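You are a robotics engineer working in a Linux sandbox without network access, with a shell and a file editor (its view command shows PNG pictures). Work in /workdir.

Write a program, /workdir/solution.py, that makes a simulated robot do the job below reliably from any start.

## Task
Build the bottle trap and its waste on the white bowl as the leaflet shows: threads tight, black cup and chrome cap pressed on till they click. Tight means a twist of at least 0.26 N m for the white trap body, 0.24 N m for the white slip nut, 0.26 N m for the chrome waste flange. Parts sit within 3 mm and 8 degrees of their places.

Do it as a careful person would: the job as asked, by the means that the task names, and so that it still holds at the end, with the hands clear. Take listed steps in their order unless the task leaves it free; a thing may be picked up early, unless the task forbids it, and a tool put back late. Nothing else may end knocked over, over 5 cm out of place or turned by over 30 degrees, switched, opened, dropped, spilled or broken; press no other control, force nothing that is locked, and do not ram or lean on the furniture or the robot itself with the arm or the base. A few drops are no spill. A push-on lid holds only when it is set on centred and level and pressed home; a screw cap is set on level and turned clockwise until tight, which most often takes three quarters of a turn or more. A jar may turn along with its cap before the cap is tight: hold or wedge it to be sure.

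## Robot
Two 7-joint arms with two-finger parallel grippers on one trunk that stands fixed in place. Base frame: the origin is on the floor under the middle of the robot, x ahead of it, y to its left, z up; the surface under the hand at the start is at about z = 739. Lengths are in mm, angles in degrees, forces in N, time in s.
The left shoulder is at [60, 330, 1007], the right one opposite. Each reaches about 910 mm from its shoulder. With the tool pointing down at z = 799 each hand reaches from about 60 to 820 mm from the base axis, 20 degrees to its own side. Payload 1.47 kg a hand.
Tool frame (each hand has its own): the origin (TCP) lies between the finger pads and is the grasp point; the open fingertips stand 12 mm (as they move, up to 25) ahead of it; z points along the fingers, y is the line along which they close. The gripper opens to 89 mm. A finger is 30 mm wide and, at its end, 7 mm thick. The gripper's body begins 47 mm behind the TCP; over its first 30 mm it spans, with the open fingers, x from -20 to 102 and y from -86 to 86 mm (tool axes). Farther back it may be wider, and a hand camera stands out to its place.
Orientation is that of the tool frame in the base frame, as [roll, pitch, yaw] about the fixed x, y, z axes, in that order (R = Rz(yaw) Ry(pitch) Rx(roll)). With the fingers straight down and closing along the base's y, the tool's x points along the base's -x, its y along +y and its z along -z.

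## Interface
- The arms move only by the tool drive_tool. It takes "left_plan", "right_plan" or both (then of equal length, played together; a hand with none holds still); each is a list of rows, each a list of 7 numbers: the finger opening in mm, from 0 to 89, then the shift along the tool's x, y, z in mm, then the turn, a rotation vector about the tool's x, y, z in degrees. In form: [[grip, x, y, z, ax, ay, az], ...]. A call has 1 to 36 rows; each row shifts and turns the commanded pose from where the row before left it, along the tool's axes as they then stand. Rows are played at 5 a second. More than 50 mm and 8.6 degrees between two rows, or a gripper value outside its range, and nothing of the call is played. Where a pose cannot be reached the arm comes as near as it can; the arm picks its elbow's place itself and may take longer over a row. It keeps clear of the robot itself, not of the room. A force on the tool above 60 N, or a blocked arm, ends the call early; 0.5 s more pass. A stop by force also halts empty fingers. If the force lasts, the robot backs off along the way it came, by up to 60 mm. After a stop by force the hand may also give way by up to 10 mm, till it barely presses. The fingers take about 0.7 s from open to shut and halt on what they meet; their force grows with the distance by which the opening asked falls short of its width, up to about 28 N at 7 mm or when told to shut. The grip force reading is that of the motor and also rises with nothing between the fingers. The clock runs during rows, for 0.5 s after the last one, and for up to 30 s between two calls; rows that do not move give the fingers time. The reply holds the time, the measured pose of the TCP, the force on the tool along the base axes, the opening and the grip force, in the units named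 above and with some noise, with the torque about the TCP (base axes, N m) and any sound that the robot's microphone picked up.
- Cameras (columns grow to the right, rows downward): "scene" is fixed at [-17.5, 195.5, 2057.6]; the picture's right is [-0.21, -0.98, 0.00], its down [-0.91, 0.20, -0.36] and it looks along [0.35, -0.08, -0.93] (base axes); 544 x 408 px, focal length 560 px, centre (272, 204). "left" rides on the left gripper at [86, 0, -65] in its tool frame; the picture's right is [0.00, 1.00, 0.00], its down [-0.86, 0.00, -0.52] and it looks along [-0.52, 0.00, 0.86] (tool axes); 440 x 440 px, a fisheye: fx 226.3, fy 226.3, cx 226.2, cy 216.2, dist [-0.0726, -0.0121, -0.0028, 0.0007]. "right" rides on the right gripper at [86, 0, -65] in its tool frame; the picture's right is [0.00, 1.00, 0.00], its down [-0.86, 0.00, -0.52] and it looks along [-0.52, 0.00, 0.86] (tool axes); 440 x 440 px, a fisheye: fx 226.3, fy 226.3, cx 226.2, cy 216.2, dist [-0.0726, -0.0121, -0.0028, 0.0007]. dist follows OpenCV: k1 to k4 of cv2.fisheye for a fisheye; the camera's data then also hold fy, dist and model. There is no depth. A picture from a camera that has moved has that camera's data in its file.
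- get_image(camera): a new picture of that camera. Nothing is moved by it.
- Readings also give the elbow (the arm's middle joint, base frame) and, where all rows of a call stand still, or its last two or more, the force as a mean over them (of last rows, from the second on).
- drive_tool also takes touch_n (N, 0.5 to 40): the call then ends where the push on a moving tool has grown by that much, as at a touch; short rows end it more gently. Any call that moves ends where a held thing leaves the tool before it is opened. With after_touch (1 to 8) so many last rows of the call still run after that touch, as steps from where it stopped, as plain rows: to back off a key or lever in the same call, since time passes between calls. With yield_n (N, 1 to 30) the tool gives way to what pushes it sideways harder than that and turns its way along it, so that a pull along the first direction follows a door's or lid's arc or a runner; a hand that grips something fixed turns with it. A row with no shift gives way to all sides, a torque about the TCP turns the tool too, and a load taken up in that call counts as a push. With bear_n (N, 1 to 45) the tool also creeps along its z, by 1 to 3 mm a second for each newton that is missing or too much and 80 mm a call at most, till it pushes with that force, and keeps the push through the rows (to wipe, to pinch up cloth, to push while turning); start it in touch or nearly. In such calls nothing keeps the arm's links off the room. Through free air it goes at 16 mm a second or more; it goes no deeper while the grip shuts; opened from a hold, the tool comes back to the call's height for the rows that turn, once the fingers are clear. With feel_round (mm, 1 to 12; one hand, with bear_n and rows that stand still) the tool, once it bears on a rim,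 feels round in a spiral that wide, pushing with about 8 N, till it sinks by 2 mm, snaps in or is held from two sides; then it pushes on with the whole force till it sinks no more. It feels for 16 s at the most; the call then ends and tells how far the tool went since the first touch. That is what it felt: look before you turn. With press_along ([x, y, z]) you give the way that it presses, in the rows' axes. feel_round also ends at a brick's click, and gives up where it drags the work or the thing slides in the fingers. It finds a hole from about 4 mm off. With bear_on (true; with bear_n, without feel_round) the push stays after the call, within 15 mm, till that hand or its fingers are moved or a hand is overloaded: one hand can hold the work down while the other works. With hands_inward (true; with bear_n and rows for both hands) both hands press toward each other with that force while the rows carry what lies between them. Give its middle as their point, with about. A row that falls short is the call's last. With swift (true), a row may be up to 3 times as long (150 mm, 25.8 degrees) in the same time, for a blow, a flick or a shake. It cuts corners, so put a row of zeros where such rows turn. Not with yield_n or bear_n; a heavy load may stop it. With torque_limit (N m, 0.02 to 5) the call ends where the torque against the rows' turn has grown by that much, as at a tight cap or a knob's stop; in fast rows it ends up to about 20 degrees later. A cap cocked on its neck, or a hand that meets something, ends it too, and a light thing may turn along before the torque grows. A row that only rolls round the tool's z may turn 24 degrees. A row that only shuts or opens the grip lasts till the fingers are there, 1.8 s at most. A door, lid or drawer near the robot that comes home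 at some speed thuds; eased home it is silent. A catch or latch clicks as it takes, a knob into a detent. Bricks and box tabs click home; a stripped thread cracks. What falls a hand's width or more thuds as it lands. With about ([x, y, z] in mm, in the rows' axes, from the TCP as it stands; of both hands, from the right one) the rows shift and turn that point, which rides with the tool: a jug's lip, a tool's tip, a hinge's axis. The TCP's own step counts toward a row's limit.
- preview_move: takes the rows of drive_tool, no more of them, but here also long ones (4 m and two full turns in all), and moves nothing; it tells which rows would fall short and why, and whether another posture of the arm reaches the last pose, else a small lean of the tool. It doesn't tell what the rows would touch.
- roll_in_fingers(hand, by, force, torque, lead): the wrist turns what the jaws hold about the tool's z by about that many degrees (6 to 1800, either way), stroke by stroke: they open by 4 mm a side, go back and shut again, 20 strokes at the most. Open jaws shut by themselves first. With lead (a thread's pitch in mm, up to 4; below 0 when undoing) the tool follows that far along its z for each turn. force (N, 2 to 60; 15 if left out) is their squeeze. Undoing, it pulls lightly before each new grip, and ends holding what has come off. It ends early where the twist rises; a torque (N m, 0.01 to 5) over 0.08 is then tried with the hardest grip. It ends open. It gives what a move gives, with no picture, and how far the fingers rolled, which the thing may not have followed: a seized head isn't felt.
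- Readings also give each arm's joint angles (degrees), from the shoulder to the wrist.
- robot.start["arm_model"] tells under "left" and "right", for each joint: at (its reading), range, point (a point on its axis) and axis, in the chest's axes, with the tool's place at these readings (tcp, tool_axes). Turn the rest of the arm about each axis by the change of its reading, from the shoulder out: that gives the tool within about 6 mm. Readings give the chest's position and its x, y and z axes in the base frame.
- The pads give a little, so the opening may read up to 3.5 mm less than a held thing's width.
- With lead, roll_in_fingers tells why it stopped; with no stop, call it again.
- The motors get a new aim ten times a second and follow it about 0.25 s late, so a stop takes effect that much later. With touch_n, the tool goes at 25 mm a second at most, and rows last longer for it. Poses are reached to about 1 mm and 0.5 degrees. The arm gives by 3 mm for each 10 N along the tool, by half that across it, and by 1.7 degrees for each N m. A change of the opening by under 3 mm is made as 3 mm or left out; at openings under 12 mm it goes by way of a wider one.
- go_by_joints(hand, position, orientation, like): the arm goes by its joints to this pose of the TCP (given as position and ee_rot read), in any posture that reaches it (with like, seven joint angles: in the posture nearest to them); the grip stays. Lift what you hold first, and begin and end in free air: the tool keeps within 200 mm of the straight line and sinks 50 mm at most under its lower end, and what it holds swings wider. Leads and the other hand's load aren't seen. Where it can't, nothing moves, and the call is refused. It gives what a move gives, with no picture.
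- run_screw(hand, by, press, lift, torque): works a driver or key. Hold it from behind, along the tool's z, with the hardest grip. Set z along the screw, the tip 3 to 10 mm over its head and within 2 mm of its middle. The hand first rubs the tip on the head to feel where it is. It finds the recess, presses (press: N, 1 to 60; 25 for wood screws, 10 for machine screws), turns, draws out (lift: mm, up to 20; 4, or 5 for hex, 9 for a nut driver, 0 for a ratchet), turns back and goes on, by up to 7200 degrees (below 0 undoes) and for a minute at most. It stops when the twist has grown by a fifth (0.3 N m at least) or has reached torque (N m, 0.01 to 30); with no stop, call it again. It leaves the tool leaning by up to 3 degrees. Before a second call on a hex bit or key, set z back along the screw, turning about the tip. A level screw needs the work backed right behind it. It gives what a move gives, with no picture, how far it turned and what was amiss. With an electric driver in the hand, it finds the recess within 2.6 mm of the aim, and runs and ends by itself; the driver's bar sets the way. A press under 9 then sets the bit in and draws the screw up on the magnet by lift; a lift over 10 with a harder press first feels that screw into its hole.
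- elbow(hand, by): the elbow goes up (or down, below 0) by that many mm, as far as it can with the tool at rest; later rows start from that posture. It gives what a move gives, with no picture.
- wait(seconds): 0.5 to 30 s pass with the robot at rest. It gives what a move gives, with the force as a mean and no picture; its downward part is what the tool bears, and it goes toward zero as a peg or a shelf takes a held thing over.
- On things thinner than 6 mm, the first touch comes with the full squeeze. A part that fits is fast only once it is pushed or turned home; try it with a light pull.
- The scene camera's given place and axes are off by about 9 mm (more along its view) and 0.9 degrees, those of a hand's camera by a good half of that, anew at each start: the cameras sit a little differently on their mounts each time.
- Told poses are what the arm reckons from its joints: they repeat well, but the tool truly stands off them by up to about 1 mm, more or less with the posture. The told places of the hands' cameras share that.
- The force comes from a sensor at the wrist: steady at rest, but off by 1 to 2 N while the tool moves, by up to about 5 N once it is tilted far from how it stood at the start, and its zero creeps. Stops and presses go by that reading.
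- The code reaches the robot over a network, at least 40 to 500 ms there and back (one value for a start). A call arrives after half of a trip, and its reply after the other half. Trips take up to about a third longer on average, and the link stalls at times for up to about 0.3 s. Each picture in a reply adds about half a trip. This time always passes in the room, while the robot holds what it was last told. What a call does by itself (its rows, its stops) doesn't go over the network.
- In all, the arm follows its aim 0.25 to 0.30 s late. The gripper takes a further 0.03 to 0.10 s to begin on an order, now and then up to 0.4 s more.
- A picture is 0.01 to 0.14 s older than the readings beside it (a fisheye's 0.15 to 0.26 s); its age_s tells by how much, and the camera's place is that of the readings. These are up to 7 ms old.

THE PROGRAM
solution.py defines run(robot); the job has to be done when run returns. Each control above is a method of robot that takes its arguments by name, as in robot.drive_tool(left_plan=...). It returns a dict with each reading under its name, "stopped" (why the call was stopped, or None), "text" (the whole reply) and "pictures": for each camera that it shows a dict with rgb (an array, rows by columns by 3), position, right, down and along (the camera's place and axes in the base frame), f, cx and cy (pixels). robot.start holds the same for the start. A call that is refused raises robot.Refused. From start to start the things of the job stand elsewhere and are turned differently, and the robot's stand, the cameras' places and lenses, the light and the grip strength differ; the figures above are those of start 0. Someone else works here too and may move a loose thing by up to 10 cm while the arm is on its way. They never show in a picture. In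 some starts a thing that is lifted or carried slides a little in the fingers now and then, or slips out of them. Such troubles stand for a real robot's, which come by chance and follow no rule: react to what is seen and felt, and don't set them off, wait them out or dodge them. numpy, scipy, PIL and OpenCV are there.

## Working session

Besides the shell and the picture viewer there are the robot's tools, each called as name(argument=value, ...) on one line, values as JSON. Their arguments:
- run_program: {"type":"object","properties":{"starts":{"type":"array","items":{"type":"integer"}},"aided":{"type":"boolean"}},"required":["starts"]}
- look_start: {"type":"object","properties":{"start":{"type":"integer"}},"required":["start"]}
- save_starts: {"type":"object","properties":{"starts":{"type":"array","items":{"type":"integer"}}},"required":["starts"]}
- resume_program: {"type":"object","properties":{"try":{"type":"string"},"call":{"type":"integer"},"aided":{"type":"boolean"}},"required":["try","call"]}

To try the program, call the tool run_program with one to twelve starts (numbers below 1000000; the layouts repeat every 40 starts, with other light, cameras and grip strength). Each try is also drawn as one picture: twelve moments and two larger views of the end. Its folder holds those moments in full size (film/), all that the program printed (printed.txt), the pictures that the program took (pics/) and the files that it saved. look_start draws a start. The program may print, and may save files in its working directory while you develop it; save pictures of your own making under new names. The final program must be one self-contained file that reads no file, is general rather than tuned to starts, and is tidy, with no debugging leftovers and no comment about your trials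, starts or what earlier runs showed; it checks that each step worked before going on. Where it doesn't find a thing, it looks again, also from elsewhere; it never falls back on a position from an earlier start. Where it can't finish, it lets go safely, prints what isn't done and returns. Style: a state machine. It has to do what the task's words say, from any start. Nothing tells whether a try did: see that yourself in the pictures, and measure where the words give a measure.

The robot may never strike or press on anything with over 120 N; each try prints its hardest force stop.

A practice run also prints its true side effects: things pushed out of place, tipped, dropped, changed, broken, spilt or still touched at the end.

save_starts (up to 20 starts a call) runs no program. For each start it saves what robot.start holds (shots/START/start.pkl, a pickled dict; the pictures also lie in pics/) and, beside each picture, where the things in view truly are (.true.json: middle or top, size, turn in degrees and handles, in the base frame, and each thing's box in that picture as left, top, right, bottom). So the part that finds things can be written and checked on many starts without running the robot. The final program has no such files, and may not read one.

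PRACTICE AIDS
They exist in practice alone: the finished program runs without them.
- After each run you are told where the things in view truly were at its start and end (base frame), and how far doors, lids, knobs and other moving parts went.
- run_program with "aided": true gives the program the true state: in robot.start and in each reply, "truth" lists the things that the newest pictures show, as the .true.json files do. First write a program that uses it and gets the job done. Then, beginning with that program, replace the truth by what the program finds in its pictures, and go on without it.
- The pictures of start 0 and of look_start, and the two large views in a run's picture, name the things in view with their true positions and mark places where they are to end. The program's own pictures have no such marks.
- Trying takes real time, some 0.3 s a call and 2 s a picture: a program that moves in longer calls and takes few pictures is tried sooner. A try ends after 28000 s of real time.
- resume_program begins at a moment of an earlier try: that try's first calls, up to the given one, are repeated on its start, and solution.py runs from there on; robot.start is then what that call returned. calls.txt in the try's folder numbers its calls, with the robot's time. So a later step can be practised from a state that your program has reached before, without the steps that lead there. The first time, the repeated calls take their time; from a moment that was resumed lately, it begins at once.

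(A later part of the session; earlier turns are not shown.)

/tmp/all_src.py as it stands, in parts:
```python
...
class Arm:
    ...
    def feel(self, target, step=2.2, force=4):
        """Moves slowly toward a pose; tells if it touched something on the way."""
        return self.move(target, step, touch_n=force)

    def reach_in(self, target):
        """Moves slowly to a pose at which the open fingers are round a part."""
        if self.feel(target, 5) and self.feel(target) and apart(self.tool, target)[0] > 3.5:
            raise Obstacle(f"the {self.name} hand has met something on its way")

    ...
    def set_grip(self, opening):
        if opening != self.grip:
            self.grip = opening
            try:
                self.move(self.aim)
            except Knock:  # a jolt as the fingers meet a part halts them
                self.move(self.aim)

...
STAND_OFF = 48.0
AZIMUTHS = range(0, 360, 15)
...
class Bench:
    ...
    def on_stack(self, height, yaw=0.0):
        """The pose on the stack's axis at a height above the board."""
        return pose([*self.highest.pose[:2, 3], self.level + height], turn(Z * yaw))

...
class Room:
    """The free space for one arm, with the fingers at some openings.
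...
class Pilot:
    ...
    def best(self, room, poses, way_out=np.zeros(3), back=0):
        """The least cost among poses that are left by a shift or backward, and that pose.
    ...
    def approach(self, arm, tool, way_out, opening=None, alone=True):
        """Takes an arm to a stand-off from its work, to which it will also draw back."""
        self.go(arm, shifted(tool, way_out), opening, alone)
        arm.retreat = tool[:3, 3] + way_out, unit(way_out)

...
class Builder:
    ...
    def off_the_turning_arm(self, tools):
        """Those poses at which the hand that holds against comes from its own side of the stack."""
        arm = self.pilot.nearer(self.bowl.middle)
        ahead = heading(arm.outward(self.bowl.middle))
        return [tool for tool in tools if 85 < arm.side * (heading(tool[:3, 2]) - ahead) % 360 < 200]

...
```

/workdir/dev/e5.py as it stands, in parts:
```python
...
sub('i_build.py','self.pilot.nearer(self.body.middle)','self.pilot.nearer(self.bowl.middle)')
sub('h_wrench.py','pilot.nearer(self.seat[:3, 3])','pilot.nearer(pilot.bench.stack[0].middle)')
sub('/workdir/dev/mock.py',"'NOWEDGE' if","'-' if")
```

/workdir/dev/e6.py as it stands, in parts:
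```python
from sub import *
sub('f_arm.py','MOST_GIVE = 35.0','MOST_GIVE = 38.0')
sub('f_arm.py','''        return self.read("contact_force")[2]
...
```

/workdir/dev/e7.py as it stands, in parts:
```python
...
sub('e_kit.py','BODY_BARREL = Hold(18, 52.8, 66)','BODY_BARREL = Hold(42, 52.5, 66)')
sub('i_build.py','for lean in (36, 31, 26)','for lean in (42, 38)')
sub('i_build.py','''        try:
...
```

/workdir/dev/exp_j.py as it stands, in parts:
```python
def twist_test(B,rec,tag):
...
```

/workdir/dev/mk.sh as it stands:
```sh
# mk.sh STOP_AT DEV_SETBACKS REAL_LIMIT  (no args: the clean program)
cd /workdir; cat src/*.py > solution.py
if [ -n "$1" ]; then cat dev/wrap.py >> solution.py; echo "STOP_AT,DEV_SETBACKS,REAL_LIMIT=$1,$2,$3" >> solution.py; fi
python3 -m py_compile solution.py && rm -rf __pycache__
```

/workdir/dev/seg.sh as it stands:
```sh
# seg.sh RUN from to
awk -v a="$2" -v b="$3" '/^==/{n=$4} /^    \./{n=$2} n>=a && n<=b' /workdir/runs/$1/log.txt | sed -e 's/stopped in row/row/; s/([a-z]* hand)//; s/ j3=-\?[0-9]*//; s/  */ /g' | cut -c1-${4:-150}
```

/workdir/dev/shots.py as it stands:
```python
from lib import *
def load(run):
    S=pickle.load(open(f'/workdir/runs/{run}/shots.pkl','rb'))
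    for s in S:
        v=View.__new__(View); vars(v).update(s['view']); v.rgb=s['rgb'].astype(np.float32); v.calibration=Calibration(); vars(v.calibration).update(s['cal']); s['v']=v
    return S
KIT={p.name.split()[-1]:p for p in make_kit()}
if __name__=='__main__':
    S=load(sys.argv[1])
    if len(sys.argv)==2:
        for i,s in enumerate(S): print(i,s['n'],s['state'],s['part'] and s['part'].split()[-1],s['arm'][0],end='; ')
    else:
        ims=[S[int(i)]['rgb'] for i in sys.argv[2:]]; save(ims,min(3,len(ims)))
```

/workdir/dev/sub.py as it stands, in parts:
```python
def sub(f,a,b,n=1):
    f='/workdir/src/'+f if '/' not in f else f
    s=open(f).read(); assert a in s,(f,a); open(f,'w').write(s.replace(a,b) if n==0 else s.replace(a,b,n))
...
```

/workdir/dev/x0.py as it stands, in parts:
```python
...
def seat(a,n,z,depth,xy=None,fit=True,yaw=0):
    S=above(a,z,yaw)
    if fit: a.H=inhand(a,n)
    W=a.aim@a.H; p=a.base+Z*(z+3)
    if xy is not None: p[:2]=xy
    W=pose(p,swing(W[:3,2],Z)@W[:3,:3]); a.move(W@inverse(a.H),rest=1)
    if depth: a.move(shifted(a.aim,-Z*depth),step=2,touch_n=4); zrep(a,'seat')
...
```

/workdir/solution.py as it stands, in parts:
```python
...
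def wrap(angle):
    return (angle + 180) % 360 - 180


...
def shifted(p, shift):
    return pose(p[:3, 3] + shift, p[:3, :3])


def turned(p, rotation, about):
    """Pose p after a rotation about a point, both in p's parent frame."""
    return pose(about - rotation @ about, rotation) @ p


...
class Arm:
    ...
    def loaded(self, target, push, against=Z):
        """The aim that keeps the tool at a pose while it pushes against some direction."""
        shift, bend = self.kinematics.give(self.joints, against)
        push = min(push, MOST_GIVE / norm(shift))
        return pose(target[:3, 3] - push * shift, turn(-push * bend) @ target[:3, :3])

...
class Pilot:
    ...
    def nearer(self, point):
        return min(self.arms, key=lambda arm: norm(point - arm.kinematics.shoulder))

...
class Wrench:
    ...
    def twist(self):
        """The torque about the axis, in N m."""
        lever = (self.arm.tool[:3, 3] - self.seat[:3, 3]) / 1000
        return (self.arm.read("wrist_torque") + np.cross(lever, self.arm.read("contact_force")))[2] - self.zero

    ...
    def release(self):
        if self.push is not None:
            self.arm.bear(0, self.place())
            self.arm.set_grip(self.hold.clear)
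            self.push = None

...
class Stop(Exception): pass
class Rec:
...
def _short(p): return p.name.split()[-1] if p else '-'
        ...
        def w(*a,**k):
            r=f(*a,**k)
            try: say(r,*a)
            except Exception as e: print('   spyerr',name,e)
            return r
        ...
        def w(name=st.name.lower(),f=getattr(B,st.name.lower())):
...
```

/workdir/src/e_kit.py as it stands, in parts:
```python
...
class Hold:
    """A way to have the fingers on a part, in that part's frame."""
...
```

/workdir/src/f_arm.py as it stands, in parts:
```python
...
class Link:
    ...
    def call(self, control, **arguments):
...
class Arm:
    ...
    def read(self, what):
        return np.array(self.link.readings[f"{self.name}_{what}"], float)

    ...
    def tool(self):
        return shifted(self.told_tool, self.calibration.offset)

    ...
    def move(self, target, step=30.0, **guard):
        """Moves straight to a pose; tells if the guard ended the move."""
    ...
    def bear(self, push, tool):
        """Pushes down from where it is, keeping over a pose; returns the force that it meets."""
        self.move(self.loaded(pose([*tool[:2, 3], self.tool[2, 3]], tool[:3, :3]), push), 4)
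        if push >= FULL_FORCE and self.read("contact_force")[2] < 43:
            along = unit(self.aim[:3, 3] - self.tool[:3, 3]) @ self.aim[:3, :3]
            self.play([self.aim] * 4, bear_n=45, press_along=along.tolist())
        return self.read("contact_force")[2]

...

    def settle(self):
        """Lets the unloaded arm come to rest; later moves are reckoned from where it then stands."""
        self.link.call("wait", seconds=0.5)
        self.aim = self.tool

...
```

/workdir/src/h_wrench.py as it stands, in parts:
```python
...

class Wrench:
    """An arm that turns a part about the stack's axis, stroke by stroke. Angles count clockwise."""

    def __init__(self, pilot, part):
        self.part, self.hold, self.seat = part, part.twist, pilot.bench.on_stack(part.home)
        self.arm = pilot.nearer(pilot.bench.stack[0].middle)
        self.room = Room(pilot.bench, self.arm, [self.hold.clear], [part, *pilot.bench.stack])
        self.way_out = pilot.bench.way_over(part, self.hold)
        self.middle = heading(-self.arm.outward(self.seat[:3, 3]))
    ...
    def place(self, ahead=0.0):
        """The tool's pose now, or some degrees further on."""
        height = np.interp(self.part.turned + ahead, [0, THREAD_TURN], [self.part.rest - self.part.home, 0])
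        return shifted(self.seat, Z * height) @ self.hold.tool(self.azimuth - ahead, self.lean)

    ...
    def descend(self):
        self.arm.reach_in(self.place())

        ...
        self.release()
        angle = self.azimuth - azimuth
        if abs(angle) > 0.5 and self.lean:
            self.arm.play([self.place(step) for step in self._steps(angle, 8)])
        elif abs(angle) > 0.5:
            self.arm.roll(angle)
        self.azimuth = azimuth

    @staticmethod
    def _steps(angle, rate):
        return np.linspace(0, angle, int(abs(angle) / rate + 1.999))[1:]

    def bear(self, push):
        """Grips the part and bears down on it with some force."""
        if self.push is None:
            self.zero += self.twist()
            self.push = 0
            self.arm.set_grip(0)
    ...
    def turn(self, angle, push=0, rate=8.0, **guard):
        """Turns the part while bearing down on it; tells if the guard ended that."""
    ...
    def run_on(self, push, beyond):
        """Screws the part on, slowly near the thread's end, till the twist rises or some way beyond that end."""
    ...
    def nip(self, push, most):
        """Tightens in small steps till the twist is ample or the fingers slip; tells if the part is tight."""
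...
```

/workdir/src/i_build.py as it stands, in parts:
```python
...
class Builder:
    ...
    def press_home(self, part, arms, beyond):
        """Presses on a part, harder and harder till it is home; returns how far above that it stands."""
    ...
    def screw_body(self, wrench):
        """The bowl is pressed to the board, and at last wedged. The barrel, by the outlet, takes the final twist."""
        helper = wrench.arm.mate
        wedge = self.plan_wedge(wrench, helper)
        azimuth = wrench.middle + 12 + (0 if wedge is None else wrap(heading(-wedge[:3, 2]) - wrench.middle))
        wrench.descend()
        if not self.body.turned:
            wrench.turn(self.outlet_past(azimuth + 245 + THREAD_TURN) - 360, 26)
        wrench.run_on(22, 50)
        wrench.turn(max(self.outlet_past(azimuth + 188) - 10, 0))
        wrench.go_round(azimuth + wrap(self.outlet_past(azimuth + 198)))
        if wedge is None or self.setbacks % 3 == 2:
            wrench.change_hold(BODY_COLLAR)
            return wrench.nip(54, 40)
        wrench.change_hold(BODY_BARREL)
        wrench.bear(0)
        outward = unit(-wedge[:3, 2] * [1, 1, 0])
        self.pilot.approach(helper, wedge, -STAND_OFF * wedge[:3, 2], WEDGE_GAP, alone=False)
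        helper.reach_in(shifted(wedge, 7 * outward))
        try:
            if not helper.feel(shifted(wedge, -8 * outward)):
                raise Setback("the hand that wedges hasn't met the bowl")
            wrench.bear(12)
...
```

```bash
cd /workdir/dev; cat t53.py; python3 t53.py '03[1289]*' '04[04]*' 2>&1 | cut -c1-150 | head -70; cat exp_h.py | head -40
```

```text
import glob,re,sys,os
for g in sys.argv[1:]:
  for f in sorted(glob.glob('/workdir/runs/'+g+'/log.txt')):
    L=open(f).read().split('\n')
    for i,l in enumerate(L):
        if re.match(r'[A-Z_]+: .*(slipped out|seen in the fingers)',l):
            j=max(k for k in range(i) if 'set_grip<grasp' in L[k])
            P=lambda s:[float(x) for x in re.search(r'\[([^\]]*)\]',s)[1].split()]
            t=lambda s:int(re.search(r' (\d+)s ',s)[1])
            ev=[(t(s)-t(L[j]),s.split()[4],round(P(s)[2]-P(L[j])[2]),'L'*('left the' in s)+'T'*('thud' in s)) for s in L[j+1:i] if s.startswith('    .') and ('left the' in s or 'thud' in s) and ' F ' in s]
            nxt=[s.split()[1] for s in L[i:] if s.startswith('==')][:9]
            print(f.split('/')[3][1:].replace('_start','.'),l.split(': ')[0],re.search(r'(\w+) (has|isn)',l)[1],ev,' '.join(n[:5] for n in nxt))
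32.21 SET_ON cup [] recov set_d choos locat grasp set_o press check choos
32.21 SET_ON catcher [] recov set_d choos locat grasp set_o press check choos
32.29 SET_ON seal [] recov set_d choos locat grasp set_o recov set_d choos
32.29 SET_ON seal [] recov set_d choos locat grasp set_o recov set_d choos
32.29 SET_ON seal [] recov set_d choos locat grasp set_o press check choos
38.1000 SET_ON nut [(6, 'go<approach', 129, 'LT')] recov choos surve choos locat grasp set_o screw check
38.1004 GRASP washer [] recov set_d choos locat recov choos locat grasp set_o
38.1015 GRASP catcher [] recov choos surve choos locat grasp set_o press check
38.1035 SET_ON seal [] recov set_d choos locat grasp set_o press check choos
39.1017 GRASP body [(2, 'back_out<grasp', 49, 'L')] recov choos surve choos locat grasp set_o screw check
39.1043 SET_ON gasket [] recov set_d choos locat recov choos surve choos locat
40.1037 SET_ON cap [(8, 'go<approach', 221, 'LT')] recov choos surve choos locat grasp set_o press check
44.1021 GRASP seal [] recov set_d choos locat recov choos locat grasp set_o
44.1021 GRASP body [(1, 'back_out<grasp', 47, 'L')] recov choos surve choos locat grasp set_o screw recov
44.1029 GRASP seal [] recov set_d choos locat recov choos surve choos locat
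def EXPERIMENT(B,rec):
    pipe=B.bench.kit[3]; P=lambda *a,**k:print(*a,file=sys.__stdout__,**k)
    a=B.pilot.nearer(B.bowl.middle); h=a.mate; B.arm=a; hold=Hold(30,51.2,74,depth=10); ph=Hold(45,31.8,56,depth=10,leans=(-84,))
    room=Room(B.bench,a,(hold.clear,),B.bench.stack); way=Z*60
    tool=B.pilot.choose('test',room,[B.bench.on_stack(B.cup.home)@hold.tool(az,0) for az in AZIMUTHS],way)
    B.pilot.approach(a,tool,way,hold.clear)
    room=Room(B.bench,h,(ph.clear,ph.width),B.bench.stack)
    for lean in (-84,-78):
        c,ht=B.pilot.best(room,B.off_the_turning_arm([B.bench.on_stack(pipe.home)@ph.tool(y,lean) for y in AZIMUTHS]),back=STAND_OFF); P(lean,c)
        if ht is not None: break
    B.pilot.approach(h,ht,-STAND_OFF*ht[:3,2],ph.clear,alone=False); h.reach_in(ht); h.settle()
    Z0={x:(x.read('contact_force'),x.read('wrist_torque')) for x in (a,h)}; h.set_grip(0); t=h.aim; P('gap',h.gap)
    rel=lambda:rec.T[pipe.name]['yaw']-rec.T[B.body.name]['yaw']
    def state(x):
        F,T=x.read('contact_force')-Z0[x][0],x.read('wrist_torque')-Z0[x][1]
        M=T+np.cross((x.tool[:3,3]-B.bench.on_stack(110 if x is h else 180)[:3,3])/1000,F); return 'F%.1f/%.1f M%.2f/%.2f t%d/%d/%d'%(norm(F[:2]),F[2],norm(M[:2]),M[2],*(rec.T[p.name]['tilt'] for p in (B.body,pipe,B.cup)))+' y%d/%d/%d'%tuple(rec.T[p.name]['yaw'] for p in (B.body,pipe,B.cup))
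    def test(tag):
        r0=rel(); h.move(turned(t,turn(Z*6),B.bench.on_stack(0)[:3,3]),2); r1=rel(); h.move(t,2); P(tag,'%.0fs'%rec.t,r1-r0)
        return abs(r1-r0)>2
    for d in (3,4,5,6,7):
        h.move(shifted(t,t[:3,1]*d),2); s=state(h); h.move(t,2)
        if test('pipe d%.1f %s'%(d,s)): break
    h.link.call('wait',seconds=3); test('waited')
    for f in (4,12):
        h.bear(f,t); s=state(h); h.bear(0,t); h.move(t,2); test('pushed '+s)
    for up in (4,15,29,36):
        h.move(shifted(t,Z*up),3); h.feel(t); P('from',up,'stops at %.1f'%(h.tool[2,3]-t[2,3]))
        if h.tool[2,3]>t[2,3]+2.5: break
        test('back')
    raise Stop('exp')
```

```bash
cd /workdir/dev; cat > ed.py <<'E'
from sub import *
f='i_build.py'; w='h_wrench.py'
sub(w,'''    @staticmethod
    def _steps''','''    def centre(self):
        """Feels for the axis of a stack that the other hand holds: fingers that close off it are pulled aside."""
        arm = self.arm
        for azimuth in [self.high, max(self.high - 90, self.low)] * 2:
            self.go_round(azimuth)
            unloaded = arm.weigh()
            self.bear(0)
            way = STACK_GIVE * (arm.weigh() - unloaded) + arm.tool[:3, 3] - self.place()[:3, 3]
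            closing = arm.tool[:3, 1] * [1, 1, 0]
            self.seat = shifted(self.seat, closing * np.clip(way @ closing, -2, 2))
        self.go_round(self.high)

    @staticmethod
    def _steps''')
sub(w,'''class Wrench:''','''STACK_GIVE = 0.6  # mm for each newton, while one hand holds it


class Wrench:''')
sub('f_arm.py','''    def settle(self):
        """Lets the unloaded arm come to rest; later moves are reckoned from where it then stands."""
        self.link.call("wait", seconds=0.5)
''','''    def weigh(self):
        """The force on the tool at rest."""
        self.link.call("wait", seconds=0.5)
        return self.read("contact_force")

    def settle(self):
        """Lets the unloaded arm come to rest; later moves are reckoned from where it then stands."""
        self.weigh()
''')
sub(f,'''            wrench.descend()
            wrench.run_on(6, 90)
            is_tight = wrench.nip(4, 90)
''','''            wrench.descend()
            if self.part is self.nut:
                wrench.run_on(6, 90)
                is_tight = wrench.nip(4, 90)
            else:
                wrench.centre()
                wrench.turn(max(200 - self.part.turned, 0), 4)
                wrench.run_on(0.01, 90)
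                is_tight = wrench.nip(0.01, 90)
''')
E
python3 ed.py; cat > exp_k.py <<'E'
def EXPERIMENT(B,rec):
    P=lambda *a,**k:print(*a,file=sys.__stdout__,**k)
    a=B.pilot.nearer(B.bowl.middle); h=a.mate; pipe=B.bench.kit[3]; gr=Wrench.go_round
    rel=lambda:rec.T[pipe.name]['yaw']-rec.T[B.body.name]['yaw']
    def go_round(w,az):
        gr(w,az); P('seat',w.seat[:2,3],end=' ')
        if w.part.turned and h.gap<55:
            t=h.aim; r0=rel(); h.move(turned(t,turn(Z*6),w.seat[:3,3]),2); r=wrap(rel()-r0); h.move(t,2)
            P('turned %d z %.0f rel %d'%(w.part.turned,rec.T[w.part.name]['foot_top_z'][0]-B.bench.level,r))
            if abs(r)>2: raise Stop('loose')
    Wrench.go_round=go_round
    ch=B.choose
    def choose():
        if len(B.bench.stack)>7 and twist_test(B,rec,_short(B.part)): raise Stop('loose')
        if not B.bench.loose:
            for f in (28,38,47,47):
                B.part.forces=(18,f); B.link.clicks=0; B.press_home(B.part,B.pilot.arms,5)
                if twist_test(B,rec,'press %d'%f): raise Stop('loose')
        return ch()
    B.choose=choose
E
sh mk.sh 12 6 3000; python3 rs.py 058_start3032:594 055_start3029:600; cat exp_j.py exp_k.py >> ../solution.py
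```

```text
058_start3032 screw 982.8
055_start3029 screw 1014.2
```

resume_program(try="058_start3032", call=594, aided=true)

```text
start 3032: the program ran to its end; ended at 1139 s after 90 calls; force stops 0; side effects: none; picture: runs/072_start3032/film.png
truly, at the start (base frame, mm): green bowl seal middle [294.0, -8.0, 745.0], turned -98.0 degrees; grey inlet pipe middle [317.0, 97.0, 788.0], turned -137.0 degrees; blue cone washer middle [378.0, 258.0, 745.0], turned -109.0 degrees; yellow basin gasket middle [312.0, -406.0, 737.0], turned 103.0 degrees; teal hair catcher middle [303.0, -285.0, 763.0], turned -108.0 degrees; white trap body middle [526.0, 280.0, 764.0], turned -38.0 degrees; white slip nut middle [240.0, -134.0, 748.0], turned -104.0 degrees; black waste cup middle [500.0, -120.0, 764.0], turned 65.0 degrees; chrome waste flange middle [393.0, -174.0, 757.0], turned -13.0 degrees; chrome waste cap middle [412.0, -284.0, 750.0], turned 99.0 degrees; white trap bowl middle [448.0, -19.0, 769.0], turned -91.0 degrees; trap parts board middle [403.0, -19.0, 744.0], turned -91.0 degrees; trap leaflet middle [721.0, -38.0, 864.0], turned -85.0 degrees
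truly, at the end (base frame, mm): grey inlet pipe middle [448.0, -20.0, 886.0], turned 77.0 degrees; yellow basin gasket middle [448.0, -21.0, 963.0], turned 138.0 degrees; teal hair catcher middle [303.0, -286.0, 763.0], turned -108.0 degrees; white trap body middle [447.0, -34.0, 827.0], turned -94.0 degrees; white slip nut middle [448.0, -21.0, 869.0], turned 33.0 degrees; black waste cup middle [448.0, -20.0, 939.0], turned 101.0 degrees; chrome waste flange middle [448.0, -20.0, 959.0], turned -48.0 degrees; chrome waste cap middle [412.0, -285.0, 750.0], turned 99.0 degrees; white trap bowl middle [448.0, -21.0, 769.0], turned -167.0 degrees; trap parts board middle [403.0, -20.0, 744.0], turned -91.0 degrees; trap leaflet middle [721.0, -38.0, 864.0], turned -85.0 degrees
seat [447.2 -21. ] seat [447.2 -20.7] seat [446.8 -20.7] seat [446.8 -20.7] seat [446.9 -20.7] seat [446.9 -20.7] turned 288 z 206 rel 0
seat [446.9 -20.7] turned 576 z 205 rel 0
seat [446.9 -20.7] turned 864 z 203 rel 0
TEST flange 684 LOOSE 6.0
loose built 8 t=1139 real=667
```

```bash
cd /workdir/dev; sh seg.sh 072_start3032 620 684 120 | grep -v "^ twist" | head -62
```

```text
 . 621 1024s r set_grip<bear 1 [447.1 -21.5 998. ] F [ 0.7 0.6 -0.3] Tz 0.00 g 58.0 
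 . 623 1026s r bear<release 1 [447.1 -21.5 998. ] F [ 0.8 0.3 -0.5] Tz 0.00 g 58.0 
 . 624 1028s r set_grip<release 1 [447.1 -21.5 997.9] F [ 0.8 0.4 -0.3] Tz 0.00 g 70.0 
 . 625 1029s r roll<go_round 4 [447.2 -21.2 997.9] F [ 0.9 0.3 -0.5] Tz 0.01 g 70.0 
 . 626 1031s r set_grip<bear 1 [447.1 -21. 998.1] F [ 1.1 0.4 -0.2] Tz 0.01 g 58.0 
 . 627 1032s r bear<turn 2 [447.2 -20.8 998. ] F [-0.9 -0.6 6.1] Tz 0.00 g 58.0 
 . 628 1038s r turn<screw_held 25 [447.3 -20.5 996.9] F [-0.5 -0.5 5.2] Tz 0.05 g 58.0 
 . 629 1039s r bear<turn 1 [447.3 -20.6 996.9] F [-0.2 -0.3 2.2] Tz 0.02 g 58.0 
 . 630 1042s r turn<run_on 11 [447.2 -20.6 996.4] F [ 0.3 -0.3 2.5] Tz 0.04 g 58.0 
 . 631 1042s r bear<release 1 [447.1 -20.7 996.5] F [0.7 0. 0.7] Tz 0.03 g 58.0 
 . 632 1044s r set_grip<release 1 [447.1 -20.7 996.4] F [ 1.1 0.3 -0.1] Tz -0.01 g 70.0 
 . 633 1047s r roll<go_round 13 [447.1 -20.6 996.6] F [ 0.7 0.6 -0.2] Tz -0.01 g 70.0 
 . 634 1048s l go_round<turn 1 [454.8 -10.7 938.8] F [ 0.2 -0.4 -0.1] Tz -0.05 g 47.6 
 . 635 1049s l go_round<turn 1 [455.8 -12.1 938.9] F [ 0.4 -0.8 -0.8] Tz -0.04 g 47.6 
 . 636 1050s r set_grip<bear 1 [447.3 -21. 996.7] F [0.9 0.1 0.1] Tz 0.00 g 58.0 
 . 637 1051s r bear<turn 1 [447.4 -20.9 996.6] F [0.5 0.1 2.1] Tz 0.00 g 58.0 
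 . 638 1059s r turn<run_on 36 [447.3 -21. 995. ] F [0.8 0. 2.7] Tz 0.05 g 58.0 
 . 639 1060s r bear<release 1 [447.2 -21.1 995. ] F [1. 0.3 0.7] Tz -0.01 g 58.0 
 . 640 1061s r set_grip<release 1 [447.2 -21.1 994.9] F [ 1. 0.4 -0.4] Tz 0.01 g 70.0 
 . 641 1064s r roll<go_round 13 [447.3 -20.6 995.4] F [ 0.9 0. -0.1] Tz 0.00 g 70.0 
 . 642 1065s l go_round<turn 1 [455.1 -11.4 938.7] F [ 0.1 -0.7 -0.2] Tz -0.03 g 47.6 
 . 643 1066s l go_round<turn 1 [455.8 -12. 938.8] F [ 0.5 -0.2 -0.3] Tz -0.01 g 47.6 
 . 644 1068s r set_grip<bear 1 [447.3 -20.9 995.5] F [0.9 0. 0.1] Tz 0.00 g 57.3 
 . 645 1069s r bear<turn 1 [447.4 -20.8 995.4] F [ 0.5 -0.1 2.2] Tz 0.00 g 57.3 
 . 646 1078s r turn<run_on 36 [447.3 -20.7 994.1] F [ 0.6 -0.7 2.5] Tz 0.06 g 57.3 
 . 647 1078s r bear<release 1 [447.2 -20.9 994.1] F [ 1. -0.2 -0.2] Tz 0.01 g 57.3 
 . 648 1080s r set_grip<release 1 [447.1 -21. 995.1] F [ 0.8 0.6 -0.3] Tz 0.01 g 69.6 
 . 649 1083s r roll<go_round 13 [447.4 -20.7 994.2] F [ 0.7 0.1 -0.1] Tz 0.00 g 69.6 
 . 650 1084s l go_round<turn 1 [455. -11.3 938.5] F [ 0.2 -0.4 -0.4] Tz -0.01 g 47.6 
 . 651 1085s l go_round<turn 1 [455.9 -11.6 938.7] F [ 0.2 -0.3 -0.4] Tz 0.01 g 47.6 
 . 652 1086s r set_grip<bear 1 [447.1 -20.7 994.3] F [ 0.6 -0.2 -0.1] Tz 0.02 g 57.3 
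 . 653 1087s r bear<turn 1 [447.3 -20.5 994.2] F [ 0. -0.6 3.1] Tz 0.02 g 57.3 
 . 654 1093s r turn<run_on 25 [447.2 -20.3 993.1] F [ 0.4 -1.4 3. ] Tz 0.04 g 57.3 
 . 655 1099s r turn<run_on 36 [447.1 -20.3 992.7] F [1. 0.4 0.5] Tz -0.06 g 57.3 row 26 : the torque grew by the amount 
 . 656 1100s r bear<turn 1 [447.2 -20.1 992.7] F [0.4 0.2 3.4] Tz -0.07 g 57.3 
 . 657 1100s r turn<nip 1 [447.3 -20. 992.7] F [0.9 1.2 3. ] Tz 0.26 g 57.3 
 . 658 1101s r turn<nip 1 [447.2 -20. 992.7] F [0.1 0.6 3.1] Tz 0.28 g 57.3 
 . 659 1102s r turn<nip 1 [446.8 -20.4 992.7] F [0.6 0.7 3.2] Tz 0.35 g 57.3 
 . 660 1103s r turn<nip 1 [446.9 -20.2 992.6] F [0.2 0.5 3.2] Tz 0.46 g 57.3 
 . 661 1104s r turn<nip 1 [446.9 -20.1 992.6] F [0. 0.2 3.6] Tz 0.57 g 57.3 
 . 662 1105s r bear<release 1 [446.9 -20.3 992.7] F [0.4 1.3 0.6] Tz 0.56 g 57.3 
 . 663 1106s r set_grip<release 1 [447.3 -20.7 992.7] F [ 0.7 0. -0.2] Tz 0.00 g 70.4 
 . 664 1108s l set_grip<screw_held 1 [455.8 -11.2 938.6] F [ 0.1 -0.1 -0.6] Tz 0.00 g 70.0 
 . 665 1109s l back_out<go 4 [489.1 21.9 948.4] F [-0.1 -0.3 -0.4] Tz 0.00 g 70.0 
 . 666 1110s l go<park 1 [501.9 35.4 952.7] F [ 0.2 0.2 -0.7] Tz 0.00 g 70.0 
 . 667 1113s l go<park J [ 360.1 440.3 1087. ] F [ 0. -0.2 0. ] Tz 0.00 g 70.0 dq1
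== check flange 667 1113s real 638
 . 668 1114s r back_out<go 3 [ 446.9 -21.1 1030.5] F [1.1 0.4 0. ] Tz -0.01 g 70.4 
 . 669 1117s r go<look_at J [ 447.4 -21.6 1030.7] F [ 1.1 0.5 -0.3] Tz -0.01 g 70.4 dq16
 . 672 1121s r go<look_at J [ 447.9 -21.5 1031.3] F [ 0.9 0.3 -0.1] Tz -0.01 g 70.4 dq3
 outlet 0.69 yaw 266 true [447.0, -34.0, 827.0] z44 yaw-94 t0 bowl yaw-166 t0 body yaw-94
 fit find_on_stack flange 0.80 moved [ 0.1 0.7 -0.4] true [447.0, -20.0, 959.0] z202 yaw-47 t0 err [ 0.1 -0.3 -0.1] t1.0
 . 675 1125s r go<park J [ 359.5 -441.1 1087.3] F [1.1 0.1 0.1] Tz -0.01 g 70.4 dq1
 . 676 1127s l set_grip<go 1 [ 360. 439.7 1086.8] F [ 0.1 0.1 -0.1] Tz -0.01 g 56.0 
 . 677 1129s l go<approach J [478. 33.2 966.2] F [ 0.1 -0.6 -0.6] Tz -0.03 g 56.0 dq1
 . 678 1130s l go<approach 4 [477.7 33.2 905.6] F [ 0.3 -0.2 -0.6] Tz -0.03 g 56.0 
 . 679 1133s l reach_in<twist_test 10 [453.4 -8. 901. ] F [ 0.2 -0.2 -0.2] Tz -0.03 g 56.0 
 . 680 1134s l set_grip<twist_test 1 [453.6 -8.2 900.9] F [ 0.6 -0.6 -0.5] Tz -0.04 g 31.6 
 . 681 1135s l twist_test<choose 1 [452.6 -7.6 901. ] F [ 0.4 -0.4 -0.4] Tz 0.02 g 31.6 
 . 682 1136s l twist_test<choose 1 [453.8 -8.4 901.1] F [ 0.7 -0.9 -0.2] Tz -0.06 g 31.6 
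 . 683 1137s l set_grip<twist_test 1 [453.9 -8.4 901.1] F [ 0. -0.5 -0.5] Tz -0.02 g 55.6 
 . 684 1139s l back_out<twist_test 4 [477.5 33.1 905.8] F [ 0.3 -0.3 -0.6] Tz -0.06 g 55.6 
```

```bash
cd /workdir/dev; cat > exp_k.py <<'E'
def EXPERIMENT(B,rec):
    P=lambda *a,**k:print(*a,file=sys.__stdout__,**k)
    a=B.pilot.nearer(B.bowl.middle); h=a.mate; pipe=B.bench.kit[3]; call=B.link.call; on=[0]
    def spy(control,**kw):
        r=call(control,**kw)
        if on[0] and control!='wait':
            z=lambda p:rec.T[p.name]['foot_top_z'][0]-B.bench.level-p.home
            print('      S turned %.1f z %.0f/%.0f yaw %d/%d/%d/%d tilt %d/%d'%(B.part.turned,z(B.body),z(pipe),*(rec.T[p.name]['yaw'] for p in (B.body,pipe,B.cup,B.bench.kit[7])),rec.T[B.body.name]['tilt'],rec.T[pipe.name]['tilt']),'h',h.read('contact_force'),h.read('wrist_torque')*100)
        return r
    B.link.call=spy
    run_on=Wrench.run_on; centre=Wrench.centre; T0=[0]
    def c(w):
        T0[0]=h.aim; h.move(h.loaded(shifted(h.aim,Z*3.5),2.5,-Z),2); w.seat=shifted(w.seat,Z*4); a.move(w.place()); on[0]=1; centre(w)
    def ro(w,push,beyond):
        w.turn(1060-w.part.turned,push); w.turn(1108-w.part.turned,push,2.5,torque_limit=0.1)
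    def nip(w,push,most):
        tw=[0,0]
        while min(tw[-2:])<0.30 and most>0:
            w.turn(1.01,push,0.5); tw.append(w.twist()); most-=1
        while tw[-1]>0.08:
            w.turn(-1.01,push,0.5); tw.append(w.twist())
        P(np.round(np.array(tw)*100)); w.release(); h.move(T0[0],2); on[0]=0
        return True
    Wrench.centre=c; Wrench.run_on=ro; Wrench.nip=nip
    ch=B.choose
    def choose():
        if len(B.bench.stack)>7 and twist_test(B,rec,_short(B.part)): raise Stop('loose')
        if not B.bench.loose:
            for f in (28,38,47,47):
                B.part.forces=(18,f); B.link.clicks=0; B.press_home(B.part,B.pilot.arms,5)
                if twist_test(B,rec,'press %d'%f): raise Stop('loose')
        return ch()
    B.choose=choose
E
sh mk.sh 12 6 3000; python3 rs.py 058_start3032:594 055_start3029:600; cat exp_j.py exp_k.py >> ../solution.py
```

```text
058_start3032 screw 982.8
055_start3029 screw 1014.2
```

resume_program(try="058_start3032", call=594, aided=true)

```text
start 3032: the program ran to its end; ended at 1158 s after 103 calls; force stops 0; side effects: none; picture: runs/073_start3032/film.png
truly, at the start (base frame, mm): green bowl seal middle [294.0, -8.0, 745.0], turned -98.0 degrees; grey inlet pipe middle [317.0, 97.0, 788.0], turned -137.0 degrees; blue cone washer middle [378.0, 258.0, 745.0], turned -109.0 degrees; yellow basin gasket middle [312.0, -406.0, 737.0], turned 103.0 degrees; teal hair catcher middle [303.0, -285.0, 763.0], turned -108.0 degrees; white trap body middle [526.0, 280.0, 764.0], turned -38.0 degrees; white slip nut middle [240.0, -134.0, 748.0], turned -104.0 degrees; black waste cup middle [500.0, -120.0, 764.0], turned 65.0 degrees; chrome waste flange middle [393.0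, -174.0, 757.0], turned -13.0 degrees; chrome waste cap middle [412.0, -284.0, 750.0], turned 99.0 degrees; white trap bowl middle [448.0, -19.0, 769.0], turned -91.0 degrees; trap parts board middle [403.0, -19.0, 744.0], turned -91.0 degrees; trap leaflet middle [721.0, -38.0, 864.0], turned -85.0 degrees
truly, at the end (base frame, mm): grey inlet pipe middle [448.0, -20.0, 886.0], turned 79.0 degrees; yellow basin gasket middle [448.0, -21.0, 963.0], turned 140.0 degrees; teal hair catcher middle [303.0, -286.0, 763.0], turned -108.0 degrees; white trap body middle [447.0, -34.0, 827.0], turned -93.0 degrees; white slip nut middle [448.0, -20.0, 869.0], turned 34.0 degrees; black waste cup middle [448.0, -20.0, 939.0], turned 103.0 degrees; chrome waste flange middle [448.0, -20.0, 959.0], turned -45.0 degrees; chrome waste cap middle [412.0, -286.0, 750.0], turned 98.0 degrees; white trap bowl middle [448.0, -20.0, 769.0], turned -165.0 degrees; trap parts board middle [403.0, -20.0, 744.0], turned -91.0 degrees; trap leaflet middle [721.0, -38.0, 864.0], turned -85.0 degrees
[ 0.  0.  2.  5.  1.  4.  3.  4.  4.  5.  4.  5. 11.  8. 17. 21. 24. 23. 20. 23. 30. 36. 46. 18. -5.]
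TEST flange 697 LOOSE 6.0
loose built 8 t=1158 real=675
```

```bash
cd /workdir/dev; sh seg.sh 073_start3032 620 720 100 | grep -v "^ twist" | awk '/^ \./{printf "\n%s %s %s", $2,$5, substr($0,index($0,"F ["),32)} /^ S/{printf "%s",$0}' | sed 's/turned//' | head -75
```

```text
620 spy<set_grip F [ 0.8 0.3 -0.4] Tz 0.00 g 70.0 S  0.0 z 4/4 yaw -91/86/110/147 tilt 0/0 h [ 0. -0.3 -3. ] [-9. 4. 0.]
621 spy<roll F [ 1. 0.3 -0.4] Tz -0.01 g 70.0 S  0.0 z 4/4 yaw -91/86/110/147 tilt 0/0 h [-0.1 -0.2 -2.4] [-3. -2. 2.]
623 spy<set_grip F [0.5 0.5 1.9] Tz -0.02 g 58.0  S  0.0 z 3/3 yaw -91/86/110/147 tilt 0/0 h [ 0.2 -0.5 -4.8] [-3. -3. 1.]
625 spy<bear F [0.8 0.4 1.2] Tz -0.02 g 58.0  S  0.0 z 4/4 yaw -91/86/110/147 tilt 0/0 h [ 0.3 -0.6 -4.4] [-6. 3. -2.]
626 spy<set_grip F [ 0.7 0.6 -0.2] Tz -0.01 g 70. S  0.0 z 4/4 yaw -91/86/110/147 tilt 0/0 h [ 0.2 -0.4 -2.8] [-7. 2. -2.]
627 spy<roll F [ 0.8 0.4 -0.1] Tz 0.00 g 70.0 S  0.0 z 4/4 yaw -91/86/110/147 tilt 0/0 h [ 0.2 -0.3 -3. ] [-9. 3. -1.]
628 spy<set_grip F [0.7 0.1 0. ] Tz 0.00 g 58.0  S  0.0 z 4/4 yaw -91/86/110/147 tilt 0/0 h [ 0.6 -0.2 -3.1] [-7. 2. -6.]
629 spy<bear F [0.6 0.1 5. ] Tz 0.00 g 58.0  S  0.0 z 2/2 yaw -91/86/110/147 tilt 0/0 h [ 0.5 -0.1 -7.9] [-4. -7. -3.]
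630 spy<turn F [0.6 0.5 6.2] Tz 0.04 g 58.0  S  0.0 z 3/3 yaw -91/86/109/147 tilt 0/0 h [ 0.7 -0.4 -9.2] [ 4. -5. -9.]
631 spy<bear F [ 0.1 -0.2 3.3] Tz 0.03 g 58.0 S  200.0 z 4/4 yaw -91/86/109/147 tilt 0/0 h [ 1.3 0.4 -6.5] [ 2. 1. -5.]
632 spy<turn F [-0.3 -0.5 3.3] Tz 0.05 g 58.0 S  200.0 z 3/3 yaw -91/86/109/147 tilt 0/0 h [ 1.5 0.5 -6. ] [-1. -4. -9.]
633 spy<bear F [0.6 0. 1.2] Tz 0.03 g 58.0  S  288.0 z 4/4 yaw -91/86/109/147 tilt 0/0 h [ 0.7 0.1 -3.8] [-2. -1. -7.]
634 spy<set_grip F [ 1. 0.4 -0.3] Tz 0.01 g 70.0  S  288.0 z 4/4 yaw -91/86/109/147 tilt 0/0 h [ 0.1 -0.2 -2.7] [-5. 2. -1.]
635 spy<roll F [ 1. 0.5 -0.3] Tz 0.00 g 70.0  S  288.0 z 4/4 yaw -91/86/109/147 tilt 0/0 h [ 0.3 -0.2 -2.7] [-4. 3. -3.]
636 spy<set_grip F [0.7 0.2 0. ] Tz 0.00 g 58.0  S  288.0 z 4/4 yaw -91/86/109/147 tilt 0/0 h [ 0.3 -0.2 -3. ] [-6. 3. -3.]
637 spy<bear F [0.5 0.1 2.6] Tz 0.01 g 58.0  S  288.0 z 3/3 yaw -91/86/109/147 tilt 0/0 h [ 0.8 0. -5.5] [-6. 0. -2.]
638 spy<turn F [ 0.5 -0.4 2.8] Tz 0.05 g 58.0 S  288.0 z 3/4 yaw -91/86/109/147 tilt 0/0 h [ 0.5 0.6 -5.6] [-5. -4. -5.]
639 spy<bear F [0.8 0. 1.1] Tz 0.04 g 58.0  S  576.0 z 4/4 yaw -91/86/109/147 tilt 0/0 h [ 0.3 0.2 -3.8] [-5. -2. -4.]
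640 spy<set_grip F [ 0.7 0.3 -0.3] Tz 0.00 g 70.0 S  576.0 z 4/4 yaw -91/86/109/147 tilt 0/0 h [ 0.1 -0.2 -2.9] [-6. 4. -1.]
641 spy<roll F [ 0.7 0.3 -0.2] Tz 0.00 g 70.0 S  576.0 z 4/4 yaw -91/86/109/147 tilt 0/0 h [-0.1 -0.3 -2.9] [-6. 4. -1.]
642 spy<set_grip F [ 0.9 0. -0.1] Tz -0.01 g 57.3 S  576.0 z 4/4 yaw -91/86/109/147 tilt 0/0 h [ 0.2 -0.5 -3. ] [-4. 4. -2.]
643 spy<bear F [ 0.1 -0.2 2.6] Tz 0.01 g 57.3 S  576.0 z 3/3 yaw -91/86/109/147 tilt 0/0 h [ 0.6 -0.6 -5.3] [-2. -2. -4.]
644 spy<turn F [ 0.6 -0.4 2.4] Tz 0.04 g 57.3 S  576.0 z 3/3 yaw -91/86/109/147 tilt 0/0 h [ 0.3 -0.3 -5.1] [ 0. -3. -14.]
645 spy<bear F [1. 0.1 1.1] Tz -0.01 g 57.3  S  864.0 z 4/4 yaw -91/86/109/147 tilt 0/0 h [-0.2 -0.5 -4.1] [-3. 2. -5.]
646 spy<set_grip F [0.6 0.3 0. ] Tz 0.00 g 69.6  S  864.0 z 4/4 yaw -91/86/109/147 tilt 0/0 h [ 0.2 -0.3 -2.7] [-3. 2. -5.]
647 spy<roll F [ 0.7 0.1 -0.1] Tz 0.00 g 69.6 S  864.0 z 4/4 yaw -91/86/109/147 tilt 0/0 h [ 0.2 -0.4 -2.7] [-3. 2. -5.]
648 spy<set_grip F [ 0.7 -0.4 0.5] Tz 0.05 g 57.3 S  864.0 z 4/4 yaw -91/86/109/147 tilt 0/0 h [ 0.2 0.1 -3.2] [-5. 0. -6.]
649 spy<bear F [0.4 0. 2.7] Tz 0.02 g 57.3  S  864.0 z 3/3 yaw -91/86/109/147 tilt 0/0 h [ 0.8 0.1 -5.5] [-4. -2. -6.]
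650 spy<turn F [ 0.3 -1. 3.4] Tz 0.04 g 57.3  S  864.0 z 3/3 yaw -91/86/109/147 tilt 0/0 h [ 0.7 0.6 -6.1] [-3. -1. -9.]
651 spy<turn F [ 0.4 -0.7 3.3] Tz 0.04 g 57.3 S  1060.0 z 3/3 yaw -91/86/109/147 tilt 0/0 h [ 1. 0.5 -6.1] [-2. -3. -9.]
652 spy<turn F [ 0.6 -0.7 2.2] Tz 0.02 g 57.3 S  1108.0 z 3/4 yaw -91/86/109/147 tilt 0/0 h [ 0.7 0.3 -5.2] [ -6. 5. -11.]
653 spy<turn F [ 0.1 -0.9 2.9] Tz 0.05 g 57.3 S  1109.0 z 3/3 yaw -91/86/109/147 tilt 0/0 h [ 1. 0.8 -5.9] [-8. 4. -9.]
654 spy<turn F [ 0.4 -0.4 2.4] Tz 0.01 g 57.3 S  1110.0 z 3/3 yaw -91/86/109/147 tilt 0/0 h [ 0.2 0.5 -5.2] [-6. 2. -3.]
655 spy<turn F [ 0.6 -0.5 2.8] Tz 0.04 g 57.3 S  1111.0 z 3/3 yaw -91/86/109/147 tilt 0/0 h [ 0.4 0.9 -5.8] [-1. -7. -3.]
656 spy<turn F [ 0.9 -0.6 2.4] Tz 0.03 g 57.3 S  1112.0 z 3/3 yaw -91/86/109/147 tilt 0/0 h [ 0.1 0.8 -5.5] [-6. -2. -1.]
657 spy<turn F [ 0.1 -1.2 2.6] Tz 0.04 g 57.3 S  1113.0 z 3/3 yaw -91/86/109/147 tilt 0/0 h [ 0.8 0.9 -5.6] [-6. 1. -8.]
658 spy<turn F [ 0.4 -1. 2.8] Tz 0.04 g 57.3  S  1114.1 z 3/3 yaw -91/86/109/147 tilt 0/0 h [ 0.7 1. -5.8] [-3. -3. -5.]
659 spy<turn F [ 0.5 -0.9 2.7] Tz 0.05 g 57.3 S  1115.1 z 3/3 yaw -91/86/109/147 tilt 0/0 h [ 0.5 0.9 -5.9] [-3. -5. -7.]
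660 spy<turn F [ 0.9 -0.6 2.8] Tz 0.04 g 57.3 S  1116.1 z 3/3 yaw -91/86/109/147 tilt 0/0 h [ 0.3 0.7 -5.6] [-6. -2. -5.]
661 spy<turn F [ 0.5 -0.9 2.6] Tz 0.05 g 57.3 S  1117.1 z 3/3 yaw -91/86/109/147 tilt 0/0 h [ 0.5 0.6 -5.6] [-10. 4. -9.]
662 spy<turn F [ 0.8 -0.8 2.6] Tz 0.11 g 57.3 S  1118.1 z 3/3 yaw -91/86/109/147 tilt 0/0 h [ 0.5 1. -5.4] [ -6. -2. -11.]
663 spy<turn F [ 0.5 -0.8 2.8] Tz 0.08 g 57.3 S  1119.1 z -0/4 yaw -93/84/108/145 tilt 0/0 h [ 0.4 1.2 -5. ] [-7. -3. -9.]
664 spy<turn F [ 0.1 -1.5 3.6] Tz 0.17 g 57.3 S  1120.1 z -0/3 yaw -93/84/107/145 tilt 0/0 h [ 1. 1.5 -5.7] [ -7. -6. -19.]
665 spy<turn F [ 0.5 -1.4 3. ] Tz 0.21 g 57.3 S  1121.1 z -0/3 yaw -93/84/107/145 tilt 0/0 h [ 0.1 1.2 -5.2] [-10. -1. -19.]
666 spy<turn F [ 1.2 -0.7 2.8] Tz 0.24 g 57.3 S  1122.1 z -0/3 yaw -93/83/106/144 tilt 0/0 h [-0.1 1.1 -4.8] [ -8. 2. -24.]
667 spy<turn F [0.2 0. 3.2] Tz 0.23 g 57.3  S  1123.1 z -0/3 yaw -93/82/105/143 tilt 0/0 h [ 0.6 0.1 -5.1] [ -6. 4. -22.]
668 spy<turn F [1.6 0.8 2.8] Tz 0.20 g 57.3  S  1124.2 z -0/3 yaw -93/81/105/142 tilt 0/0 h [-0.2 -0.4 -4.6] [ -4. 2. -20.]
669 spy<turn F [1.2 0.1 2.2] Tz 0.23 g 57.3  S  1125.2 z -0/3 yaw -93/80/104/141 tilt 0/0 h [ 0.1 0.1 -4.1] [ -4. 1. -28.]
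670 spy<turn F [ 0.7 -0.7 2.7] Tz 0.30 g 57.3 S  1126.2 z -0/3 yaw -93/79/103/140 tilt 0/0 h [ 0.3 0.5 -4.5] [-10. -1. -36.]
671 spy<turn F [ 0.9 -1. 2.8] Tz 0.36 g 57.3  S  1127.2 z -0/3 yaw -93/79/102/140 tilt 0/0 h [ 0.5 0.6 -4.4] [ -7. -2. -43.]
672 spy<turn F [ 0.9 -0.9 2.8] Tz 0.46 g 57.3 S  1128.2 z -0/3 yaw -93/79/102/140 tilt 0/0 h [ 0.4 0.9 -4.3] [ -8. -2. -49.]
673 spy<turn F [ 1. -0.4 2.9] Tz 0.18 g 57.3  S  1129.2 z -0/3 yaw -93/79/103/140 tilt 0/0 h [ 0.2 0.3 -4.6] [ -7. -1. -26.]
674 spy<turn F [0.9 0.2 2.6] Tz -0.05 g 57.3  S  1128.2 z -0/3 yaw -93/80/103/141 tilt 0/0 h [ 0.2 0. -4.6] [-5. 2. -1.]
675 spy<bear F [0.9 0.2 1.3] Tz -0.07 g 57.3  S  1127.2 z -0/3 yaw -93/80/103/141 tilt 0/0 h [ 0.1 0.1 -3.3] [-7. 3. 6.]
676 spy<set_grip F [0.8 0.4 0. ] Tz -0.01 g 69.6  S  1127.2 z -0/4 yaw -93/80/103/141 tilt 0/0 h [ 0.2 -0.1 -2. ] [-9. 6. -1.]
677 spy<nip F [ 0.3 -0.4 -0.3] Tz -0.07 g 47 S  1127.2 z -0/-0 yaw -93/80/103/141 tilt 0/0 h [ 0.3 -0.4 -0.3] [-7. 8. -7.]
678 spy<set_grip F [ 0.2 -0.4 -0.8] Tz -0.04 g 70
679 spy<back_out F [ 0.6 -0.6 -0.4] Tz -0.10 g 70
680 spy<go F [ 0. 0.1 -0.1] Tz -0.01 g 70.0
681 spy<back_out F [ 0.9 0.3 -0.4] Tz -0.01 g 69.
682 spy<go F [ 1.1 0.5 -0.1] Tz 0.00 g 69.6
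685 spy<go F [ 0.8 0.3 -0.3] Tz -0.01 g 69.
688 spy<go F [ 1. 0.2 -0.1] Tz 0.00 g 69.6 
689 spy<set_grip F [0.2 0. 0. ] Tz 0.00 g 56.0 
690 spy<go F [ 0. -0.2 -1. ] Tz -0.01 g 56.
691 spy<go F [ 0.3 -0.8 -0.3] Tz -0.07 g 56
692 spy<reach_in F [ 0.3 -0.6 -0.5] Tz -0.07 g 56
693 spy<set_grip F [ 0.3 -0.5 -0.6] Tz -0.06 g 31
694 spy<twist_test F [ 0.3 -0.8 -0.5] Tz -0.04 g 31
695 spy<twist_test F [ 0. -0.2 -0.7] Tz -0.04 g 31.
696 spy<set_grip F [ 0.4 -0.2 -0.7] Tz -0.04 g 55
697 spy<back_out F [ 0.2 0. -0.4] Tz 0.00 g 55.6 
```

```bash
cd /workdir/dev; head -2 ../runs/060_start3032/log.txt ../runs/057_start3032/log.txt; head -3 ../runs/060_start3032/calls.txt | cut -c1-200; grep "^==" ../runs/058_start3032/log.txt | tail -4; cat > exp_l.py <<'E'
def EXPERIMENT(B,rec):
    pipe=B.bench.kit[3]; fl=B.bench.kit[8]; P=lambda *a,**k:print(*a,file=sys.__stdout__,**k)
    a=B.pilot.nearer(B.bowl.middle); h=a.mate; B.arm=a; ph=Hold(45,31.8,56,depth=10,leans=(-84,))
    if fl not in B.bench.stack: B.bench.stack.append(fl)
    hold=Hold(30,57.6,76,depth=10)
    room=Room(B.bench,a,(hold.clear,),B.bench.stack); way=Z*60
    tool=B.pilot.choose('test',room,[B.bench.on_stack(B.cup.home+12)@hold.tool(az,0) for az in AZIMUTHS],way)
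    B.pilot.approach(a,tool,way,hold.clear)
    room=Room(B.bench,h,(ph.clear,ph.width),B.bench.stack)
    c,ht=B.pilot.best(room,B.off_the_turning_arm([B.bench.on_stack(pipe.home)@ph.tool(y,-84) for y in AZIMUTHS]),back=STAND_OFF)
    B.pilot.approach(h,ht,-STAND_OFF*ht[:3,2],ph.clear,alone=False); h.reach_in(ht); h.set_grip(0); t=h.aim
    rel=lambda:rec.T[pipe.name]['yaw']-rec.T[B.body.name]['yaw']
    z=lambda p:rec.T[p.name]['foot_top_z'][0]-B.bench.level-p.home
    def st(tag): P(tag,'Fa %.0f Fh %.0f'%(a.read('contact_force')[2],h.read('contact_force')[2]),'z %.0f/%.0f/%.0f/%.0f'%(z(B.body),z(pipe),z(B.cup),z(fl)),'y%d/%d/%d'%tuple(rec.T[p.name]['yaw'] for p in (B.body,pipe,B.cup)),'clicks',B.link.clicks)
    def test(tag):
        r0=rel(); h.move(turned(t,turn(Z*6),B.bench.on_stack(0)[:3,3]),2); r1=rel(); st(tag+' rel %d'%(r1-r0)); h.move(t,2)
        return abs(r1-r0)>2
    test('first'); a.reach_in(tool); a.set_grip(0); B.link.clicks=0
    for f in range(4,52,4):
        h.move(h.loaded(t,f),3); a.move(a.loaded(tool,f,-Z),3); 
        if f%12==0 or z(B.cup)-z(pipe)>2: st('pull %d'%f)
        if z(B.cup)-z(pipe)>2: break
    else: raise Stop('no pull')
    a.move(shifted(tool,Z*35),3); h.move(t,3); st('off')
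    if test('bare'):
        h.bear(12,t); h.move(t,3)
        if test('pushed'):
            h.move(shifted(t,Z*3),3); a.move(shifted(tool,Z*70),5); h.move(shifted(t,Z*33),3); h.feel(t); st('refit')
            for f in (15,25,35,35,35): h.bear(f,t)
            h.move(t,3); test('refit')
    a.feel(shifted(tool,-Z*2)); st('set on')
    for f in (14,24,34,44):
        a.bear(f,tool); st('push')
        if B.link.clicks: break
    a.bear(0,tool); a.set_grip(hold.clear); test('end'); h.set_grip(ph.clear); a.move(tool); a.set_grip(0); a.move(shifted(tool,Z*6),2); st('lift')
    raise Stop('exp')
E
```

```text
==> ../runs/060_start3032/log.txt <==
== calibrate flange 728 1214s real 0
    . 729 1216s r go<approach J [ 447.7  -22.6 1035.9] F [0.5 0.1 0. ] Tz -0.01 g 70.0 dq1 j3=1

==> ../runs/057_start3032/log.txt <==
== calibrate flange 728 1214s real 0
    . 729 1218s r go<approach J [ 447.5  -22.4 1030.4] F [0.9 0.5 0.1] Tz -0.01 g 70.0 dq4 j3=4
1 3.6 s go_by_joints
2 7.4 s go_by_joints
3 9.2 s go_by_joints
== set_on flange 585 968s real 688
== screw flange 594 983s real 710
== check flange 636 1081s real 1121
== choose flange 658 1110s real 1165
```

```bash
cd /workdir/dev; sh mk.sh 12 6 3000; python3 rs.py 055_start3032:728; cat exp_l.py >> ../solution.py
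```

```text
055_start3032 aim_outlet 1214.0
```

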